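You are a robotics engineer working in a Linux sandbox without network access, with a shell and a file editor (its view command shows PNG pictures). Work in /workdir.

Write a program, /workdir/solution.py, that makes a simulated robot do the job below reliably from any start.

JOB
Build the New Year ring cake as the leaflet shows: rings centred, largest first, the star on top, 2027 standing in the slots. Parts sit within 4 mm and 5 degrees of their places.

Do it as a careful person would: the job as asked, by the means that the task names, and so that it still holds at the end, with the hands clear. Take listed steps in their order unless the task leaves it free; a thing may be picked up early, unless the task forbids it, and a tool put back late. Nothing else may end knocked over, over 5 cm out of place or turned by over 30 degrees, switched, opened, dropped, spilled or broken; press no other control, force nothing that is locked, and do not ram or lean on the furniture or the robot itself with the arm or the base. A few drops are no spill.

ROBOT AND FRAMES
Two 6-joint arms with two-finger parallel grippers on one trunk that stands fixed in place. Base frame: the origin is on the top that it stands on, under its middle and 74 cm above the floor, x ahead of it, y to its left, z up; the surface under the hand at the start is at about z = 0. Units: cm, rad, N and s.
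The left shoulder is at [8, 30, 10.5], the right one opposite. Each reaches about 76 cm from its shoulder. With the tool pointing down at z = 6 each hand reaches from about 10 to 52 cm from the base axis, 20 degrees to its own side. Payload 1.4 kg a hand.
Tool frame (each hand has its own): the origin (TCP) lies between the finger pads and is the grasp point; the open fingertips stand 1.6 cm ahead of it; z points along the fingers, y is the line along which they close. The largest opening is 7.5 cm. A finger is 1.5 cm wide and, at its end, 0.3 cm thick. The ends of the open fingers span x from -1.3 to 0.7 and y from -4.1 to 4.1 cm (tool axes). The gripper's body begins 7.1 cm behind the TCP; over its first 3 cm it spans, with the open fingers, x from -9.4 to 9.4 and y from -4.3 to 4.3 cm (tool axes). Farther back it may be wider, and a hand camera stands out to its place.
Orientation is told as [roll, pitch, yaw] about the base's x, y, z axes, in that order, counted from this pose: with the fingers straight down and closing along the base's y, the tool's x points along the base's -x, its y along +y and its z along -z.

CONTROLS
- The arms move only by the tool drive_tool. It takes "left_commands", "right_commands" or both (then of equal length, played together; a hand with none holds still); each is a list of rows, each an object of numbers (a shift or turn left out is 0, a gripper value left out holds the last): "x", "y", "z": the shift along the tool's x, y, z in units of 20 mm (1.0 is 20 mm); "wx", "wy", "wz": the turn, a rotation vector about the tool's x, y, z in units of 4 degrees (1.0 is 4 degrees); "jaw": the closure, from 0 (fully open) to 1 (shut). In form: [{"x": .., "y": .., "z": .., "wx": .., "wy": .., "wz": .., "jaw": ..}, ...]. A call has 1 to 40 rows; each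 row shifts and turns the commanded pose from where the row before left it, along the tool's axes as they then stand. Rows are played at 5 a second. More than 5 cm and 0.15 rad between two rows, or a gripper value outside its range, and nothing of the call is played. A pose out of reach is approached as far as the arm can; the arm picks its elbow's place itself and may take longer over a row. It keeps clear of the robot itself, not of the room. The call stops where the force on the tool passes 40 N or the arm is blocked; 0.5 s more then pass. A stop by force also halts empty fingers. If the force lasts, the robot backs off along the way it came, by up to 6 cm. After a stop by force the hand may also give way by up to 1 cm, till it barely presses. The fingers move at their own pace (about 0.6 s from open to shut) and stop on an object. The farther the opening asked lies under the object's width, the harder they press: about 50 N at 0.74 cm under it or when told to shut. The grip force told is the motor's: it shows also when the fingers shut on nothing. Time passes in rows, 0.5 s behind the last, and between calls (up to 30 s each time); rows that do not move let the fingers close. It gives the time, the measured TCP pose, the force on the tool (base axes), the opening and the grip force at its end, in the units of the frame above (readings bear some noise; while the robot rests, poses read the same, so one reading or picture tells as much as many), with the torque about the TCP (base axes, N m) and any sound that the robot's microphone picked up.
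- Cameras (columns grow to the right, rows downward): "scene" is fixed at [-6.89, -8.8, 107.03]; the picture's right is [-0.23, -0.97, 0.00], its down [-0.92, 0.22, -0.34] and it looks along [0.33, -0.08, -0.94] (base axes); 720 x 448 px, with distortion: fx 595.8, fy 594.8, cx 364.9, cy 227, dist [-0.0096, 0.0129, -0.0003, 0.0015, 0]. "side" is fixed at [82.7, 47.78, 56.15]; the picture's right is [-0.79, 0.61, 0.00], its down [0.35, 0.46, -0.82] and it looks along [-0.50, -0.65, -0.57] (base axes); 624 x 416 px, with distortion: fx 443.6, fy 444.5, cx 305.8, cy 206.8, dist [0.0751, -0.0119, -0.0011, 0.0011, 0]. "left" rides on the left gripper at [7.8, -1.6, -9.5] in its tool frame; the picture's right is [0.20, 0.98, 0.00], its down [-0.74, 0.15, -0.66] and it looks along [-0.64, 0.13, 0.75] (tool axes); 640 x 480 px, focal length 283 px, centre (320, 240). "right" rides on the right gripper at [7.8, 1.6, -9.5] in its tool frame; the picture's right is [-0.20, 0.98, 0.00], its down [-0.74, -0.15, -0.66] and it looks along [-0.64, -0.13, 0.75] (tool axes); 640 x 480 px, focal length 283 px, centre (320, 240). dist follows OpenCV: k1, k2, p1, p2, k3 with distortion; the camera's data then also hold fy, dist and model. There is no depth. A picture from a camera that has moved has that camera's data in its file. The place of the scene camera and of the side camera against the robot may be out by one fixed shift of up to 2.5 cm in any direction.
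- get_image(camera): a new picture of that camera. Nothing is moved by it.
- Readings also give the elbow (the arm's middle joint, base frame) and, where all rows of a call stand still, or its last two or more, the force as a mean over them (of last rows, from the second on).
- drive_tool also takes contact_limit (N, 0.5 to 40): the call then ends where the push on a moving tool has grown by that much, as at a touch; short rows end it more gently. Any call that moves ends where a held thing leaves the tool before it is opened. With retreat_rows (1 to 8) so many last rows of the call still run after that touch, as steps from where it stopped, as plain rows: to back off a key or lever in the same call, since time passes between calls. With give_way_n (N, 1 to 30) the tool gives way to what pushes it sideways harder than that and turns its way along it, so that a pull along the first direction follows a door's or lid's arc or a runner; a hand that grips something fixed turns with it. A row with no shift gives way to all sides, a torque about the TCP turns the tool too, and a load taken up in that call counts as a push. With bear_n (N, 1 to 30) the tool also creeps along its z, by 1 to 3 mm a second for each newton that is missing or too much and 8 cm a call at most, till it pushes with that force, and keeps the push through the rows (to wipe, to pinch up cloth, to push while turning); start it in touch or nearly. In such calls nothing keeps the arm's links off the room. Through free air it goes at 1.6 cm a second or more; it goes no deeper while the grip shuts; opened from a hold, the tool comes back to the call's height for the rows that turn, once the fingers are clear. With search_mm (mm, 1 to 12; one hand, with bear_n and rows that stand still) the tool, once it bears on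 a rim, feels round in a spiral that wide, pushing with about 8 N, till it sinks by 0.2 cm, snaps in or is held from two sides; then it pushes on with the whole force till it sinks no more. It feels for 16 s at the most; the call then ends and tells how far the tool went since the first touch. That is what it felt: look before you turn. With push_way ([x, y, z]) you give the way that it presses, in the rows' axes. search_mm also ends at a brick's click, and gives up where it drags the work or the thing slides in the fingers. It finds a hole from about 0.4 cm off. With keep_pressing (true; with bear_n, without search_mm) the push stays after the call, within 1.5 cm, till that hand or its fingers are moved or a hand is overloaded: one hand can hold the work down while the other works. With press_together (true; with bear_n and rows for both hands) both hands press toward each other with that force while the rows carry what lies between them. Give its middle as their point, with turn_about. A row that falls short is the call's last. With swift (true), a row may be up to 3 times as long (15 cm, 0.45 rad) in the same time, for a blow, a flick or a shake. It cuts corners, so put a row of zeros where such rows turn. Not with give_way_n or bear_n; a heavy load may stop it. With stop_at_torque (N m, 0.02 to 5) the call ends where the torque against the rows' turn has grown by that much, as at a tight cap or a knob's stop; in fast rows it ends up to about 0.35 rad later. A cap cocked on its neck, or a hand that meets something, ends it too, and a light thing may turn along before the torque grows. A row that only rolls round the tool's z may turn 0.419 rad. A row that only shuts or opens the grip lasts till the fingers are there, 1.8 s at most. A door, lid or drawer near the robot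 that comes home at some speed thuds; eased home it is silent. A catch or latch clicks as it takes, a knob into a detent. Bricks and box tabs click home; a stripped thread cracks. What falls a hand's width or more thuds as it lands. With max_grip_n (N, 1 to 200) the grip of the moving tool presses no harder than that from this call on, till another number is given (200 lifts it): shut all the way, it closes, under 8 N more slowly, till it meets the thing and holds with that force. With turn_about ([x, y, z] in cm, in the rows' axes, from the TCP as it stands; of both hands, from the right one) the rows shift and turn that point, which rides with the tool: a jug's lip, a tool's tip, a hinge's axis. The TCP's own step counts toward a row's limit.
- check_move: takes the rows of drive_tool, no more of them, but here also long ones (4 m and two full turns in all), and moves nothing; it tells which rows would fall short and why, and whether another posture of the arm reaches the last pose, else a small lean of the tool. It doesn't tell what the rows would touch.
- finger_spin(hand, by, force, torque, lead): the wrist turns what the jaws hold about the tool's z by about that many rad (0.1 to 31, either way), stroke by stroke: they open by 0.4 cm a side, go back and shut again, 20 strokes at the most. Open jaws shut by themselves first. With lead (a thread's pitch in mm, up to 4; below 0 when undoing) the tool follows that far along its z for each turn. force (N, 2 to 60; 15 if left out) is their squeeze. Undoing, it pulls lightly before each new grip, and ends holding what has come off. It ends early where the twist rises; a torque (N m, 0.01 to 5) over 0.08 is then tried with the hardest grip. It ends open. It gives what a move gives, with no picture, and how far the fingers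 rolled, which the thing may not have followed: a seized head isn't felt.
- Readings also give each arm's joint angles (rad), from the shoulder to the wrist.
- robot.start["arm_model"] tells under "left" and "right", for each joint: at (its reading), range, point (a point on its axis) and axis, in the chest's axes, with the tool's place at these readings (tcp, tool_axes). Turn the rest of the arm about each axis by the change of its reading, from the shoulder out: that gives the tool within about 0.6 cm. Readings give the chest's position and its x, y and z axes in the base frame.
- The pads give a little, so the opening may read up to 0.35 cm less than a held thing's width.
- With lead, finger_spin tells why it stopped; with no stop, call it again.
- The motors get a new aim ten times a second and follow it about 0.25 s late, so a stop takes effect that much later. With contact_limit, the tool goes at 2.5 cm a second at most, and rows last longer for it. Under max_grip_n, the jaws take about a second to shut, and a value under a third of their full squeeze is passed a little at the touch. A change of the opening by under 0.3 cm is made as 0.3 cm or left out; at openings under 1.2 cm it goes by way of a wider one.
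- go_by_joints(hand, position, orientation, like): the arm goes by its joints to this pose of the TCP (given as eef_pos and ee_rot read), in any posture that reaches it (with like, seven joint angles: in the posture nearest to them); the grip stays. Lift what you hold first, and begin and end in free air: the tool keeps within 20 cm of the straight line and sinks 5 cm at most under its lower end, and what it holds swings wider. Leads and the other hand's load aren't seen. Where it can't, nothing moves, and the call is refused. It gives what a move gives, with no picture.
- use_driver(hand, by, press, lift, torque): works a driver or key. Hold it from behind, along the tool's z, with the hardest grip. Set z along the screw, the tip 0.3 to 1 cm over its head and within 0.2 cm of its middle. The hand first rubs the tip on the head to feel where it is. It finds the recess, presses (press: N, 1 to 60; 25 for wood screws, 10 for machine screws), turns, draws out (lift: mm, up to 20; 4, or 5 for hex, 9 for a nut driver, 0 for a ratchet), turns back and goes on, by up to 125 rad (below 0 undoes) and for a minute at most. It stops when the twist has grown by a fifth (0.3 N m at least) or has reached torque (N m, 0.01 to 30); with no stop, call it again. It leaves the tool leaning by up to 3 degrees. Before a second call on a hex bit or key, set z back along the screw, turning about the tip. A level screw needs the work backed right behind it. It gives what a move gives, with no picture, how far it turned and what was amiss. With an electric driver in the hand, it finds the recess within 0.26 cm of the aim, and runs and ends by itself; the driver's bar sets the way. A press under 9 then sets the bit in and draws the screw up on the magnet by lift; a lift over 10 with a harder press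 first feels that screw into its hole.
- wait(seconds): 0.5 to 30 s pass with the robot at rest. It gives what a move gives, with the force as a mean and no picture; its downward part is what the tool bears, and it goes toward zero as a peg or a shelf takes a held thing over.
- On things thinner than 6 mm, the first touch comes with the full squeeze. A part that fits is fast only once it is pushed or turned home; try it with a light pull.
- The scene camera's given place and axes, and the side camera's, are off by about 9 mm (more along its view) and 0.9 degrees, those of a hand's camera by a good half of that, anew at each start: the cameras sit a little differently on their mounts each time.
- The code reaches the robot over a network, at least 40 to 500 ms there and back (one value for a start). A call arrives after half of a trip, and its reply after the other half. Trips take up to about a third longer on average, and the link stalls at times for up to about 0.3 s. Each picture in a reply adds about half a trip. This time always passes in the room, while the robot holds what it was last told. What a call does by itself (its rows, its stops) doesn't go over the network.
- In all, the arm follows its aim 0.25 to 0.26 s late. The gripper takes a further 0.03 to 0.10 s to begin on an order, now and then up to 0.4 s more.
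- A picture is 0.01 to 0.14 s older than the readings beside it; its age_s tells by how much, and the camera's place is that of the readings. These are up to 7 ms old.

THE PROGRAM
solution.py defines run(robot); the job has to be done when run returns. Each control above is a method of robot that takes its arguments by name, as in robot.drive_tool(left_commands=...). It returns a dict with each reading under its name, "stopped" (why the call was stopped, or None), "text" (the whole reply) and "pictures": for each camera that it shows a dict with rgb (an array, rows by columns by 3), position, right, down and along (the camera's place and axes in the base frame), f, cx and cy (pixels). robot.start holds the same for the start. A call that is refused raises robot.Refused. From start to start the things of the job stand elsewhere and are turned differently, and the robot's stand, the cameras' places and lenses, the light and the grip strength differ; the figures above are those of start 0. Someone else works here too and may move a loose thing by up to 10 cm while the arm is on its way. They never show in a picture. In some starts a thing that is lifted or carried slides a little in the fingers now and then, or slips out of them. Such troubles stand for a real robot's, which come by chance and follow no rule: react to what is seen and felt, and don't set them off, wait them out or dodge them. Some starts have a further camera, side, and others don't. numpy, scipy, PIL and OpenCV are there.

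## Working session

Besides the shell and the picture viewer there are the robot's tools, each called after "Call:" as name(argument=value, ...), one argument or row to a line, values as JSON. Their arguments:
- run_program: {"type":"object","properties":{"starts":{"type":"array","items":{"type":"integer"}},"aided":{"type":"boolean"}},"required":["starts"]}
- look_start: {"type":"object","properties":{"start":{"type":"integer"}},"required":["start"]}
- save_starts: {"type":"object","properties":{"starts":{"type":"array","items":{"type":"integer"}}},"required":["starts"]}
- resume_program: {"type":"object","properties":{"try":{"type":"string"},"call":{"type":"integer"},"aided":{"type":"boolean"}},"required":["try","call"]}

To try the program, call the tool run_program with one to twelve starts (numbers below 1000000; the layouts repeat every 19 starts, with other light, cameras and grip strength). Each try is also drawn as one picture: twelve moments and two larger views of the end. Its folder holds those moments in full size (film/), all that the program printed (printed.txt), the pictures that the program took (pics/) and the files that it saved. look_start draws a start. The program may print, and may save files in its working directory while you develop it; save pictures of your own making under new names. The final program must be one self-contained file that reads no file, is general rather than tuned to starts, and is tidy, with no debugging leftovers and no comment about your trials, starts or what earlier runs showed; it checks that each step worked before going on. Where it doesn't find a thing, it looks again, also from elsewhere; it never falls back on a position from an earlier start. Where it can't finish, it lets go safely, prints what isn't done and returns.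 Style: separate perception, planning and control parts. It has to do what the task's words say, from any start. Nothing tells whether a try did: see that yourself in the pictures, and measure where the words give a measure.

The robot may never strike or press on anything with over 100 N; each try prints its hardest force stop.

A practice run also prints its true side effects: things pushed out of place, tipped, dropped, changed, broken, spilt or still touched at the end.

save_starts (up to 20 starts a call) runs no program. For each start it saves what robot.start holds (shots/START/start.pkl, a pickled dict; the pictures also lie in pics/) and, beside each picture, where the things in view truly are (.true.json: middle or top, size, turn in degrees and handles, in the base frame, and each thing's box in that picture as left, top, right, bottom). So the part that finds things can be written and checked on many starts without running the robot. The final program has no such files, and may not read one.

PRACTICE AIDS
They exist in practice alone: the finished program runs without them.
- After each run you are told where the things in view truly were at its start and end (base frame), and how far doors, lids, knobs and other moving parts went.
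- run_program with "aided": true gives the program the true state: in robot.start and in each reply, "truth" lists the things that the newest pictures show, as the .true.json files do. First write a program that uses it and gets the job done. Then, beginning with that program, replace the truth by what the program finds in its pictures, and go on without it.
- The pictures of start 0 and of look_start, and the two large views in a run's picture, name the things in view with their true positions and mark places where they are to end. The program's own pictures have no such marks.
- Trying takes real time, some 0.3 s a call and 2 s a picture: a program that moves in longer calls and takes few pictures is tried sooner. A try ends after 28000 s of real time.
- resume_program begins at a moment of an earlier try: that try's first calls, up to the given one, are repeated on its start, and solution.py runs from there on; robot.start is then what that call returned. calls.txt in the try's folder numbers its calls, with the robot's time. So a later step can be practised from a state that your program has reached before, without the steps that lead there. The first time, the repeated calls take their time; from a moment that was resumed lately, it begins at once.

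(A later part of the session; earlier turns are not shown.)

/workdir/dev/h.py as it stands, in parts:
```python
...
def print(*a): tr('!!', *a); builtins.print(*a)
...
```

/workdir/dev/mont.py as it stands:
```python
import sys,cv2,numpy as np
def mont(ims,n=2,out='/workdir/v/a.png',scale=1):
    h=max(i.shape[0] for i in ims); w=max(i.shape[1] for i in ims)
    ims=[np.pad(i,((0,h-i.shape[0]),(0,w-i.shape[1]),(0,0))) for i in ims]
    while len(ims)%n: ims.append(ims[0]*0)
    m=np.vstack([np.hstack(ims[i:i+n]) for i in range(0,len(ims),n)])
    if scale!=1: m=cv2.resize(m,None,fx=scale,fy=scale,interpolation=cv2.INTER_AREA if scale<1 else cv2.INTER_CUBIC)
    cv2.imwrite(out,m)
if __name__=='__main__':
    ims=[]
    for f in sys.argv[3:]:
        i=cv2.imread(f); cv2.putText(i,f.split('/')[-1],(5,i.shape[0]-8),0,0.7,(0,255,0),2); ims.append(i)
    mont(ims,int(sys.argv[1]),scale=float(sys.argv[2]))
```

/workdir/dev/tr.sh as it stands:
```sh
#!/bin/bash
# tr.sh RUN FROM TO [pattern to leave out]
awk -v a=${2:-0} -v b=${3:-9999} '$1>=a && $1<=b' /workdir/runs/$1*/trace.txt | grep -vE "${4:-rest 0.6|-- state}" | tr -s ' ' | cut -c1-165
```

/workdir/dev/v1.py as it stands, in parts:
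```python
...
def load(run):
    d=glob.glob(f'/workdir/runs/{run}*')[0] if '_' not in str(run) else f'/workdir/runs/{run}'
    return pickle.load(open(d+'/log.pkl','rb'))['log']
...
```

```bash
cd /workdir; sed -n '/^    def landing/,/^    def align/p' runs/041_start9/solution.py; sed -n '/^    def swung/,/^    def columns/p' runs/041_start9/solution.py; dev/tr.sh 046_start21 290 345;  grep -h -A3 "held.*T[56][0-9]/.*OFF" runs/041_start110/trace.txt runs/041_start9/trace.txt runs/037_start113/trace.txt | grep held | tr -s ' ' | cut -c1-130
```

```text
    def landing(self, shares):
        """The ring's poses as it is swung down, with its far side on the wall below."""
        ring, squash = self.part, self.held.squash
        beyond = ring.middle + 0.2 - ring.far_side(squash)
        beyond *= bool(ring.swing and on_a_ring(self.goal))
        return self.goal @ shift(y=beyond) @ ring.swung(shares, squash)

    @property
    def hover(self):
        """The height above its seat at which the ring is let go."""
        return max(self.TIP_CLEARANCE - fingertip_height(self.held.flat_grasp, self.arm.opening),
                   0.1 if self.part.swing else 0.2)

    def deliver(self, seat):
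        arm, held = self.arm, self.held
        self.carry(lifted(self.landing(1.0) @ held.grasp, 2.0))
        self.track(seat)
        if self.part.swing:
            shares = np.linspace(1, 0, 7)
            tools = self.landing(shares) @ between(held.flat_grasp, held.grasp, shares)
            arm.travel(arm.solve(lifted(tools, 0.1 + (1 - shares) * self.hover)), speed=1.5)
            self.track(seat)
        self.align(seat)

    def align(self, seat):
    def swung(self, shares, squash=squash):
        pivot = shift(0, self.far_side(squash) + 0.4, 0.15)
        return pivot @ turn("x", -self.swing * np.asarray(shares)) @ inverse(pivot)

    def columns(self, pose):
 294 #41 rest 0.4 0.94/153 step [-0.03 -0.02 0.05] err [-0.08 -0.21 -0.46] T0/0 
 299 lowered to -0.06 [ 2.4 -1. 2.6]
 302 #42 held 0.94 1.42/2 [ 0.02 0.01 0.09 -0.01 0. -0. 0.93] err [ 0.05 -0.73 -0.47] T0/0 
 309 #43 held 0.92 1.42/2 [ 0.02 -0.01 0.03 -0.01 0.06 -0.01 0.92] err [ 0.07 -0.43 0.2 ] T66/67 
 315 #44 held 0.47 1.19/7 [ 0.02 -0.01 0.03 -0.01 0.06 -0.01 0.92] err [-0.78 1. 0.86] T65/77 OFF [-4.5 0.34] z-1.8 T77 Y21
 315 seat [0. 0. 0.] board 0.88/14
 322 #45 held 0.58 1.16/6 [-0.43 -0.05 -0.36 -0.06 0.11 0.03 0.83] err [ 1.09 -0.4 -0.36] T7/8 OFF [-1.2 -0.46] z-1.6 T8 Y59
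 322 seat [-0.05 -0.17 -0.05] board 0.90/66
 325 ** MOVED almond ring16.0 [39.0, 4.0, 1.9] -166.0 -> [39.5, 4.3, 1.9] -167.0 tilt 0
 327 #46 held 0.52 1.16/4 [-0.44 -0.01 -0.5 -0.05 0.12 0.04 0.84] err [ 1.03 -0.15 -0.38] T8/8 OFF [-0.3 -0.46] z-1.8 T8 Y58
 327 seat [-0.04 -0.07 -0.08] board 0.78/65
 329 ** MOVED almond ring16.0 [39.4, 4.2, 1.9] -167.0 -> [39.7, 4.4, 1.9] -167.0 tilt 0
 330 #47 held 0.57 1.16/4 [-0.45 -0.02 -0.51 -0.06 0.13 0.05 0.85] err [ 0.96 -0.15 -0.35] T8/9 OFF [-0.2 -0.36] z-1.9 T9 Y59
 330 seat [-0.06 -0.06 -0.09] board 0.81/66
 334 #48 held 0.61 1.16/4 [-0.46 -0.01 -0.51 -0.06 0.12 0.07 0.85] err [ 0.93 -0.29 -0.22] T7/8 OFF [-0.2 -0.26] z-1.9 T8 Y58
 334 seat [-0.06 -0.09 -0.05] board 0.78/62
 337 #49 held 0.39 1.16/5 [-0.46 -0.01 -0.51 -0.06 0.12 0.07 0.85] err [ 0.92 -0.18 0.04] T7/10 OFF [-0.1 -0.26] z-2.0 T10 Y58
 337 seat [-0.06 -0.06 -0.08] board 0.90/53
 337 tip 0.77 hover 0.10
 342 #50 rest 0.5 0.84/147 step [ 0.37 -0.09 -0.13] err [ 0.12 -0.13 -0.21] T0/0 OFF [ 0.1 -0.26] z0.0 T0 Y60
 342 stacked 14.8 0.80/140 [0.12 0.05] err [ 0.04 -0.04 0. ] T0/0
 342 stacked 16.0 0.75/51 [0.3 0.75] err [-0.51 0.24 0. ] T0/0
 342 judged [ 0.14 -0.29 0. ] board 0.93/79
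 342 look_at [40.74 1.88 2.6 ] 0
 213 #32 held 0.88 1.33/3 [ 0.01 -0.04 0.06 -0.02 0. 0.02 0.87] err [0.28 0.34 0.64] T64/65 OFF [-3.2 -3.1] z-2.3 T65 Y268
 220 #33 held 0.86 1.33/3 [ 0.01 -0.04 -0. -0.01 0.01 0.01 0.87] err [ 0.69 0.76 -0.15] T0/1 OFF [-0.2 -0.2] z0.0 T1 Y-69
 257 #40 held 0.90 1.37/3 [ 0.06 0. -0.04 -0.03 0.03 -0. 0.9 ] err [0.56 0.08 0.44] T64/64 OFF [-5.9 -1.5] z-1.8 T64 Y25
 263 #41 held 0.85 1.37/1 [ 0.06 0.02 -0.05 -0.01 0.01 0.01 0.87] err [ 0.78 0.06 -0.05] T1/2 OFF [-1.6 -0.2] z0.0 T2 Y39
 307 #51 held 0.86 1.33/3 [ 0.05 0.02 0.08 -0.01 0.01 -0.02 0.87] err [ 0.39 -0.4 0.53] T65/65 OFF [-5.2 1.6] z0.4 T65 Y-16
 314 #52 held 0.67 1.33/3 [ 0.14 0.03 0.03 -0.05 0.01 0.01 0.88] err [ 0.67 -0.3 -0.3 ] T2/2 OFF [-1.7 0.5] z-0.1 T2 Y-17
 351 #59 held 0.85 1.41/2 [-0.01 -0.01 0.03 -0. 0.02 -0.02 0.9 ] err [ 0.36 -0.2 0.24] T59/60 OFF [-4.1 2.1] z0.3 T60 Y66
 357 #60 held 0.72 1.41/2 [ 0.02 0.02 0. -0.03 0.02 -0. 0.9 ] err [ 0.47 -0.41 -0.2 ] T1/2 OFF [-1.3 0.7] z0.0 T2 Y62
 401 #67 held 0.86 1.41/2 [-0.09 -0.06 -0.03 -0. 0.05 0.02 0.91] err [0.32 0.35 0.09] T51/51 OFF [-2.6 -2.4] z-0.5 T51 Y78
 407 #68 held 0.78 1.41/2 [-0.05 -0.07 0. -0.04 0.02 0. 0.89] err [ 0.33 0.42 -0.15] T2/2 OFF [-0.8 -0.7] z-0.1 T2 Y91
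 240 #33 held 0.88 1.40/2 [ 0.05 0.01 0.01 -0.07 -0.02 0.01 0.89] err [0.02 0.18 0.45] T66/67 OFF [-1.4 -3.87] z-2.8 T67 Y-85
 248 #34 held 0.93 1.35/2 [-0.05 0.01 0. -0.01 0.01 0.01 0.87] err [ 0.16 0.84 -0.05] T0/1 OFF [ 0.1 -0.27] z-0.1 T1 Y-60
 373 #51 held 0.89 1.22/2 [-0.05 -0.03 0.16 -0.01 0.03 0.01 0.9 ] err [0.13 0.36 0.41] T64/66 OFF [-3.2 -4.57] z-0.7 T66 Y55
 380 #52 held 0.83 1.22/2 [-0.1 -0.02 0.06 -0.03 0.01 0.01 0.9 ] err [ 0.21 0.4 -0.13] T1/2 OFF [-1. -1.17] z-0.1 T2 Y48
 430 #60 held 0.88 1.38/2 [ 0.14 -0.04 0.03 0. -0.02 0.01 0.9 ] err [ 0.31 -0.42 0.6 ] T65/66 OFF [-4.7 2.93] z-1.8 T66 Y-19
 438 #61 held 0.66 1.38/2 [ 0.22 -0.01 -0.03 -0.03 -0.02 0.02 0.9 ] err [ 0.38 -0.49 -0.2 ] T1/1 OFF [-1.4 1.03] z0.0 T1 Y-8
 503 #73 held 0.80 1.38/2 [-0.01 0. 0.11 0.02 0.01 0.01 0.89] err [-0.08 0.41 0.29] T60/61 OFF [-1.4 -4.07] z-0.8 T61 Y65
 510 #74 held 0.84 1.38/3 [-0. -0.01 0.07 -0.01 0.01 0. 0.88] err [-0.04 0.66 -0.13] T0/1 OFF [-0.4 -1.27] z0.0 T1 Y54
 559 #83 held 0.86 1.40/2 [0.26 0.01 0.12 0.01 0.02 0.06 0.9 ] err [0.03 0.34 0.15] T51/52 OFF [-1.9 -2.67] z-0.4 T52 Y74
 565 #84 held 0.81 1.40/2 [0.19 0. 0.46 0.04 0.04 0.07 0.93] err [-0.3 -0.04 0.32] T3/8 OFF [-0.2 -0.57] z-0.9 T8 Y81
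 173 #24 held 0.82 1.32/2 [ 0. 0.03 0.02 -0.02 0.04 -0.01 0.87] err [ 0.31 -0.59 0.89] T64/65 OFF [-3.8 2.3] z-0.8 T65 Y-29
 180 #25 held 0.74 1.32/2 [ 0.1 0.02 -0.06 0. -0.01 -0.01 0.87] err [ 0.77 -0.66 -0.02] T0/0 OFF [0.1 0.3] z0.0 T0 Y-31
 220 #32 held 0.82 1.19/2 [-0.13 -0.02 -0.45 -0.07 -0.01 -0.01 0.86] err [ 0.03 -0.43 0.9 ] T69/71 OFF [-3.4 3.7] z-2.5 T71 Y81
 227 #33 held 0.70 1.16/2 [-0.04 -0.01 -0.5 -0.01 -0.01 -0.01 0.88] err [ 0.44 -0.7 -0.11] T0/0 OFF [-1.4 1.7] z0.0 T0 Y57
 272 #41 held 0.84 1.19/2 [-0.17 -0.1 0.03 0. 0.05 0.03 0.87] err [-0.14 0.39 0.7 ] T65/66 OFF [-1.3 -5. ] z-1.5 T66 Y-47
 279 #42 held 0.85 1.19/3 [-0.18 -0.12 -0.04 -0. 0.03 0.04 0.87] err [ 0.08 0.85 -0.07] T1/1 OFF [-0.5 -1.6] z-0.1 T1 Y-28
 321 #50 held 0.88 1.16/4 [ 0.05 -0.01 0.18 0.01 -0.02 -0. 0.84] err [ 0.26 -0.44 0.74] T60/61 OFF [-4. 2.7] z-2.2 T61 Y7
 328 #51 held 0.86 1.16/3 [ 0.05 -0. 0.17 -0.01 -0.02 -0. 0.84] err [ 0.74 -0.58 -0.02] T0/1 OFF [-1.6 1.2] z0.2 T1 Y27
 379 #61 held 0.82 1.25/2 [-0.01 -0. -0.05 0.01 -0.04 -0.01 0.89] err [ 0.17 -0.45 0.43] T51/53 OFF [-2.4 2.7] z-0.5 T53 Y65
 384 #62 held 0.83 1.25/2 [-0.01 -0. -0.11 -0.02 -0.02 -0.01 0.89] err [ 0.33 -0.52 0.01] T1/1 OFF [-0.9 1.1] z0.0 T1 Y57
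```

```bash
cd /workdir; dev/tr.sh 041_start9 255 375 | cut -c1-150; cd dev; python3 v1.py 041_start9 83 84; python3 - <<'E'
from v1 import *
L=load('041_start9');k='almond ring14.8'
for i in range(38,50): 
    t=L[i]['truth'].get(k);print(i,t['centre'],t['yaw'],t['tilt'],end=' | ')
E
```

```text
 258 #36 rest 0.5 0.89/231 step [ 0.09 -0.1 -0.16] err [-0.08 -0.05 0.01] T0/0 OFF [-0.1 0.03] z0.0 T0 Y-60
 258 stacked 16.0 0.88/230 [-0.1 0.07] err [-0.02 0.01 0. ] T0/0
 258 judged [-0.12 0.04 0. ] board 1.00/122
 258 the 14.8 cm ring right cost 3.1 width 1.5 pitch -0.4 [ 53.05 -57.22 0.4 ] -> [ 45.74 -21.98 2.6 ]
 263 #37 rest 1.5 0.87/215 step [-0.12 -0.67 0.09] err [-0.39 -0.78 0.09] T1/0 
 271 #38 rest 0.4 0.88/189 step [-0.02 0.1 0.09] err [-0.42 -0.68 0.19] T1/0 
 276 lowered to 0.98 [ 9.8 -4.5 1.7]
 277 lowered to 1.32 [ 1.4 -0.3 1.7]
 281 !! Trouble: the fingers did not get down beside the 14.8 cm ring
 281 the 14.8 cm ring right cost 3.4 width 1.5 pitch -0.5 [ 52.9 -57.79 0.59] -> [ 45.74 -21.98 2.6 ]
 284 #39 rest 1.5 0.91/156 step [-0.12 0.04 -0.05] err [-0.54 -0.64 0.14] T1/0 
 287 #40 rest 0.4 0.93/142 step [ 0.09 0.24 -0.19] err [-0.45 -0.4 -0.05] T1/0 
 293 lowered to 0.09 [-0.3 0.7 1.9]
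 296 #41 held 0.75 1.43/2 [ 0.05 -0.04 0.1 -0.03 -0.01 -0.04 0.95] err [-0.71 -0.71 -0.07] T1/0 
 304 #42 held 0.92 1.35/3 [ 0.05 -0.05 -0.07 -0.02 -0.05 -0.04 0.9 ] err [-0.68 -0.64 0.93] T67/66 
 314 !! Trouble: the right arm was stopped: stopped in row 11 (right hand): the held thing left the tool; the commanded pose is now the measured one
 314 look_at [ 45.74 -21.98 1.2 ] 0
 318 look_at [ 45.74 -21.98 1.2 ] 1
 323 inspected #44 16.0:0.11 14.8:LOST
 323 look_at [ 51.67 -31.38 0.4 ] 0
 328 look_at [ 51.67 -31.38 0.4 ] 1
 333 #46 recognise ring:-180 ring:265 ring:-127 ring:267 ring:-50 ring:-60
 333 found the 14.8 cm ring [ 54.52 -41.99 0.9 ] Y0 err [-0.29 -0.36 -0. ] T4/4
 333 the 14.8 cm ring right cost 2.5 width 1.5 pitch -0.4 [ 54.52 -41.99 0.9 ] -> [ 45.74 -21.98 2.6 ]
 341 #47 rest 1.5 0.90/222 step [ 0.08 -0.24 -0.07] err [-0.23 -0.58 -0.07] T3/4 
 350 #48 rest 0.4 0.91/202 step [-0.02 0.31 0.09] err [-0.25 -0.27 0.02] T3/4 
 357 lowered to -0.34 [-16.7 1.6 -3. ]
 361 #49 held 0.98 1.22/2 [-0.05 -0.03 0.19 -0. 0.01 0.02 0.9 ] err [ 0.14 0.1 -0.08] T0/1 
 369 #50 held 0.93 1.22/2 [-0.06 -0.03 0.13 -0.01 0.04 0.02 0.92] err [-0.06 -0.09 0.51] T66/67 
 373 #51 held 0.89 1.22/2 [-0.05 -0.03 0.16 -0.01 0.03 0.01 0.9 ] err [0.13 0.36 0.41] T64/66 OFF [-3.2 -4.57] z-0.7 T66 Y55
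 373 seat [ 0.02 -0.05 -0.04] board 0.97/29
38 [52.7, -56.5, 1.1] -83.0 0 | 39 [52.7, -56.5, 1.1] -83.0 0 | 40 [52.7, -56.5, 1.1] -83.0 0 | 41 [53.2, -56.8, 1.1] -86.0 0 | 42 [54.2, -52.8, 7.8] -60.0 66 | 43 [54.3, -41.1, 1.6] -59.0 4 | 44 [54.3, -41.1, 1.6] -59.0 4 | 45 [54.3, -41.1, 1.6] -59.0 4 | 46 [54.3, -41.1, 1.6] -59.0 4 | 47 [54.3, -41.1, 1.6] -59.0 4 | 48 [54.3, -41.1, 1.6] -59.0 4 | 49 [54.7, -41.1, 1.6] -56.0 1 | 
```

View /workdir/v/a.png

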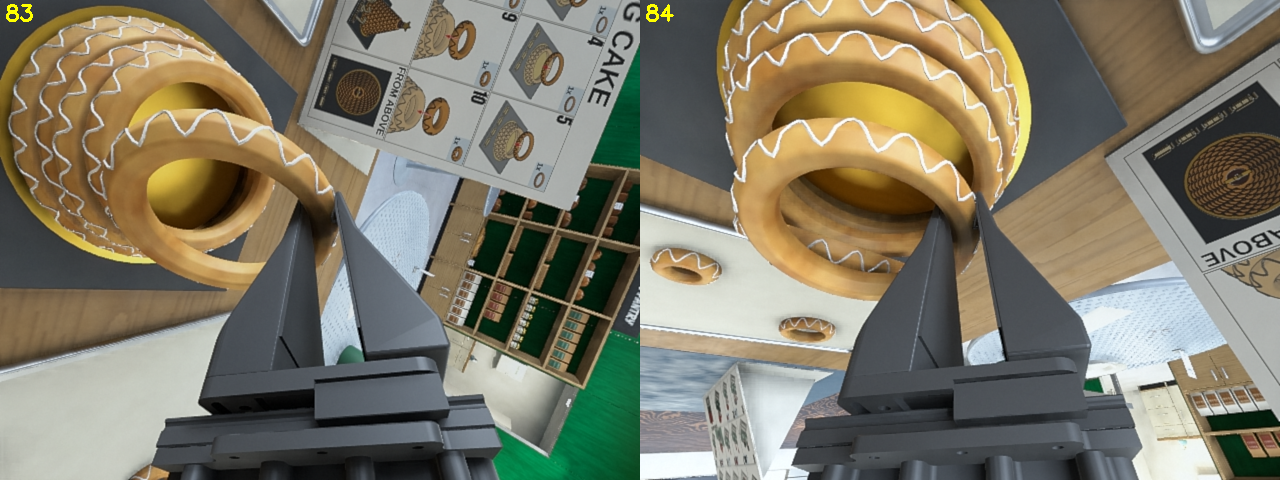

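```bash
cd /workdir; wc -l src/*; cat src/75_handling.py
```

```text
   133 src/10_geometry.py
   168 src/20_arm_model.py
   254 src/30_parts.py
   331 src/40_view.py
   133 src/42_board.py
    96 src/44_ring.py
   134 src/46_solid.py
   267 src/48_parts_seen.py
   424 src/60_plan.py
   196 src/70_arm.py
   312 src/75_handling.py
   299 src/80_builder.py
  2747 total
# ======================================================================================
# Control: moving one part
# ======================================================================================


class Handling:
    """One transfer of a part, in which the hand's camera checks each step.

    start and goal are where this camera has the part and its seat, so its own error cancels.
    """

    def __init__(self, table, part, plan):
        self.table, self.part, self.plan = table, part, plan
        self.arm, self.grip = plan.arm, plan.grip
        self.start, self.goal = part.pose, plan.goal
        self.room = table.room(part)
        self.held = Held(part, plan.grip, plan.grasp, plan.grasp)
        self.error = np.eye(4)
        self.lifted = self.board_seen = False
        self.crowded = isinstance(part, Ring) and on_a_ring(part.pose)

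    @property
    def pick(self):
        return self.start @ self.plan.stance @ self.plan.grasp

    @property
    def held_pose(self):
        return self.arm.tool @ inverse(self.held.grasp)

    def run(self):
        self.approach()
        try:
            self.descend()
            self.take()
            self.move()
        except Trouble:
            if self.lifted and self.gripping():
                self.set_aside()
            raise
        finally:
            self.let_go()
        self.sight(0.5)
        if self.table.over_board(self.goal) and not self.board_seen:
            self.table.in_doubt = True

    def board_error(self, view, pose):
        """What takes the board to where the view has it, with the part at this pose on it."""
        table = self.table
        hiding = (dict(table.toppings()) | {self.part: pose}).items()
        if table.over_board(pose):
            if (error := board_error(view, table.board, table.stack(), hiding)) is not None:
                self.error, self.board_seen = error, True
        return self.error

    def refined(self, view, pose):
        return pose

    def sight(self, doubt):
        """Measures the part where it rests."""
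        part, view = self.part, self.arm.look()
        among = view.among(self.table.others(part))
        fit = measure_resting(among, part, self.start, doubt)
        if not fit.sound:
            fit = measure_resting(among, part, self.start, 2 * doubt, 0.05)
        part.lost = not fit.sound
        if part.lost:
            raise Trouble(f"{part.name} is not where it was")
        step = to_step(inverse(self.start) @ fit.pose)
        error = self.board_error(view, fit.pose)
        part.pose = self.refined(view.moved(inverse(error)),
                                 straightened(inverse(error) @ fit.pose))
        self.start = straightened(error @ part.pose)
        part.lost = length(step[:3]) > 2.5 or length(step[3:]) > 0.25
        if part.lost:
            raise Trouble(f"{part.name} has moved")

    def approach(self):
        arm, part, opening = self.arm, self.part, self.grip.opening
        stand = standing_back(arm, lifted(self.pick, part.lift), self.room, opening)
        arm.go(arm.solve(stand), self.table.room(), opening)
        self.sight(1.5)
        arm.line(lifted(self.pick, part.lift))
        arm.settle(lifted(self.pick, part.lift), 0.15)
        self.sight(0.4)

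    def descend(self):
        arm = self.arm
        arm.line(lifted(self.pick, 0.35), learn=False)
        arm.settle(lifted(self.pick, 0.35), 0.12, 2)
        arm.lower(self.pick)
        if arm.tool[2, 3] > self.pick[2, 3] + 0.25:
            arm.lower(self.pick)
        if arm.tool[2, 3] > self.pick[2, 3] + 0.55:
            raise Trouble(f"the fingers did not get down beside {self.part.name}")
        if self.crowded:
            arm.settle(self.pick)

    def take(self):
        """Closes the fingers; where the hold is shallow, once more from lower down."""
        for last_try in (False, True):
            self.close()
            reached = inverse(self.start @ self.plan.stance) @ self.arm.tool
            self.held = Held(self.part, self.grip, self.plan.grasp, reached)
            self.track()
            rise = self.held.values[2]
            if last_try or rise > -0.3 or self.crowded:
                return
            self.arm.release(self.grip.opening)
            self.arm.lower(lifted(self.arm.tool, max(rise, -0.6)))

    def pick_up(self):
        sunk = self.room.sunk(self.part.body(self.held_pose))
        self.arm.line(lifted(self.arm.tool, max(self.part.lift, sunk + 1.0)))

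    def move(self):
        self.lifted = True
        self.pick_up()
        self.track()
        self.deliver(self.plan.goal)

    def track(self, seat=None, may_jump=True):
        """Measures the part in the fingers, and the seat that it is to go to."""
        if not self.gripping():
            self.part.lost = True
            raise Trouble(f"{self.part.name} is not in the fingers")
        view = self.arm.look()
        self.held.update(view.among(self.table.others(self.part)), self.arm.tool, may_jump)
        if seat is not None and self.table.over_board(seat):
            seen = self.find_seat(view, seat)
            self.goal = levelled(seen, seen[2, 3])

    def carry(self, tool):
        load = self.part.body(inverse(self.held.grasp))[::1 + len(self.part.spheres) // 16]
        joints = self.arm.solve(tool)
        if joint_margin(joints) < -0.2:
            raise Trouble(f"the {self.arm.side} arm cannot reach")
        self.error, self.board_seen = np.eye(4), False
        self.arm.travel(plan_route(self.arm, joints, self.room, self.grip.width, load), speed=2.5)

    def set_aside(self):
        """Puts the part down on a tray, to be taken anew."""
        stops = self.table.stops(self.part)
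        if tilt_of(self.start) < 0.2 and length(origin(self.start) - origin(self.goal)) > NUDGE:
            stops = np.concatenate([stops, [self.start @ self.plan.stance]])
        cost = (handling_cost(self.arm, self.part, stops, self.grip, self.room,
                              self.held.grasp[None])[0]
                + 0.03 * length(origin(stops) - origin(self.held_pose)))
        if np.isfinite(cost).any():
            self.goal = stops[cost.argmin()]
            self.arm.line(lifted(self.arm.tool, 1.5))
            self.deliver(self.goal)

    def let_go(self):
        arm, part = self.arm, self.part
        if self.lifted:
            part.lost = not self.gripping()
            pose = self.held_pose
            if part.lost or tilt_of(self.goal) < 0.1:
                pose = levelled(pose, TRAY_TOP if part.lost else self.goal[2, 3])
            self.start = part.pose = pose
        opening = min(max(self.grip.width + self.spare_opening, arm.opening), FULL_OPENING)
        arm.release(opening)
        above = lifted(arm.tool, part.lift)
        arm.line(above)
        arm.line(standing_back(arm, above, self.room, opening), speed=3.0)


class RingHandling(Handling):
    """Lays a ring down. A fingertip on the soft ring below would pull that out of shape and
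    place, so the ring is let go from where the fingertips are still clear of it."""

    spare_opening = 1.0
    TIP_CLEARANCE = 0.4
    SWING_CLEARANCE = 1.1

    def refined(self, view, pose):
        """Measures a stacked ring again at its known height, and checks the one below."""
        table, height = self.table, self.table.stack_height(pose)
        if height is None:
            return pose
        ray = origin(pose) - view.eye
        guess = levelled(shift(*ray * (height - pose[2, 3]) / ray[2]) @ pose, height)
        fit = measure_stacked(view, self.part, guess, 0.2)
        self.part.pose = fit.pose if fit.sound else guess
        for below in [ring for ring in table.stack() if ring.pose[2, 3] < height - 0.7][-1:]:
            fit = measure_stacked(view.among([self.part]), below, below.pose, 0.5)
            if fit.share < 0.4 or length(origin(fit.pose) - origin(below.pose)) > 0.22:
                table.in_doubt = True
        return self.part.pose

    def close(self):
        """Presses briefly, so that the pads bed in, and then holds lightly."""
        arm, ring = self.arm, self.part
        least = 0.76 * self.grip.width
        arm.grip(0.0, ring.squeeze)
        if arm.opening > least:
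            arm.play([{}], max_grip_n=2.5)
        if arm.opening < least:
            ring.pose = ring.pose @ turn("z", np.pi / len(ring.sides))
            raise Trouble(f"{ring.name} gives too much in the fingers")

    def gripping(self):
        return self.arm.holding and self.arm.opening > 0.55 * self.grip.width

    def move(self):
        if length(origin(self.goal) - origin(self.start)) < NUDGE and tilt_of(self.start) < 0.1:
            self.lifted = True
            self.track(self.plan.goal, may_jump=False)
            self.align(self.plan.goal)
        else:
            super().move()

    def pick_up(self):
        arm, ring, grasp = self.arm, self.part, self.held.flat_grasp
        if ring.swing:
            poses = ring.swung(arm.tool @ inverse(grasp), np.arange(1, 7) / 6, self.held.squash)
            arm.travel(arm.solve(poses @ grasp), speed=2.0)
        super().pick_up()

    def find_seat(self, view, seat):
        return self.board_error(view, self.held_pose) @ seat

    def landing(self, shares):
        """The ring's poses as it is swung down, with its far side on the wall below."""
        ring, squash = self.part, self.held.squash
        beyond = ring.middle + 0.2 - ring.far_side(squash)
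        beyond *= bool(ring.swing and on_a_ring(self.goal))
        return ring.swung(self.goal @ shift(y=beyond), shares, squash)

    @property
    def hover(self):
        """The height above its seat at which the ring is let go."""
        return max(self.TIP_CLEARANCE - fingertip_height(self.held.flat_grasp, self.arm.opening),
                   0.1 if self.part.swing else 0.2)

    def deliver(self, seat):
        arm, held = self.arm, self.held
        self.carry(lifted(self.landing(1.0) @ held.grasp, 2.0))
        self.track(seat)
        if self.part.swing:
            shares = np.linspace(1, 0, 7)
            tools = self.landing(shares) @ between(held.flat_grasp, held.grasp, shares)
            heights = 0.1 + shares * self.SWING_CLEARANCE + (1 - shares) * self.hover
            arm.travel(arm.solve(lifted(tools, heights)), speed=1.5)
            self.track(seat)
        self.align(seat)

    def align(self, seat):
        """Brings the ring over its place, barely lifted."""
        def tool(higher=0.0):
            return lifted(self.goal @ self.held.flat_grasp, self.hover + higher)

        arm = self.arm
        arm.line(tool(0.15), learn=False)
        for _ in range(4):
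            arm.settle(tool(), 0.08, 3)
            self.track(seat, may_jump=False)
            error = origin(tool()) - origin(arm.tool)
            if length(error[:2]) < 0.1 and abs(error[2]) < 0.15:
                break


class SolidHandling(Handling):
    """Stands the star or a figure in its seat, or the star on a tray."""

    spare_opening = 1.5
    PROBES = [(0, 0), (0, 0), (0.16, 0), (-0.16, 0), (0, 0.22), (0, -0.22), (0.3, 0), (-0.3, 0)]

    def close(self):
        self.arm.grip(self.grip.width - 0.4, self.part.squeeze)

    def gripping(self):
        return self.arm.holding and self.arm.grip_force > 1.0

    def find_seat(self, view, seat):
        """The seat as the view has the board, or the top ring if that takes the part."""
        top = self.table.rings[-1]
        error = self.board_error(view, self.held_pose)
        if isinstance(self.part, Star):
            fit = measure_resting(view, top, error @ top.pose, 0.2, 0.005)
            if fit.share > 0.5 and fit.count > 25:
                hole = origin(fit.pose) + (RING_HEIGHT - PEG_LENGTH) * UP
                return shift(*hole - origin(seat)) @ seat
        return error @ seat

    def deliver(self, seat):
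        def tool(height):
            return lifted(self.goal @ shift(*probe) @ self.held.grasp, height)

        arm, hover, probe, rim = self.arm, self.part.seat_depth + 0.35, (0, 0), -np.inf
        self.carry(tool(hover + 1.5))
        self.track(seat)
        for probe in self.PROBES:
            arm.line(tool(hover), learn=False)
            for _ in range(3):
                arm.settle(tool(hover), 0.05, 3)
                self.track(seat)
                if length((origin(tool(hover)) - origin(arm.tool))[:2]) < 0.07:
                    break
            if not self.table.over_board(seat):
                return arm.lower(tool(-0.8), 0.25)
            arm.lower(tool(-0.25))
            self.track(may_jump=False)
            height = self.held_pose[2, 3] - self.goal[2, 3]
            if height < max(0.22, rim - 0.45):
                return
            if height > self.part.seat_depth + 0.15:
                self.held.sink(arm.tool, height - self.part.seat_depth + 0.15)
            rim = max(rim, self.held_pose[2, 3] - self.goal[2, 3])
        raise Trouble(f"{self.part.name} does not go into its seat")
```

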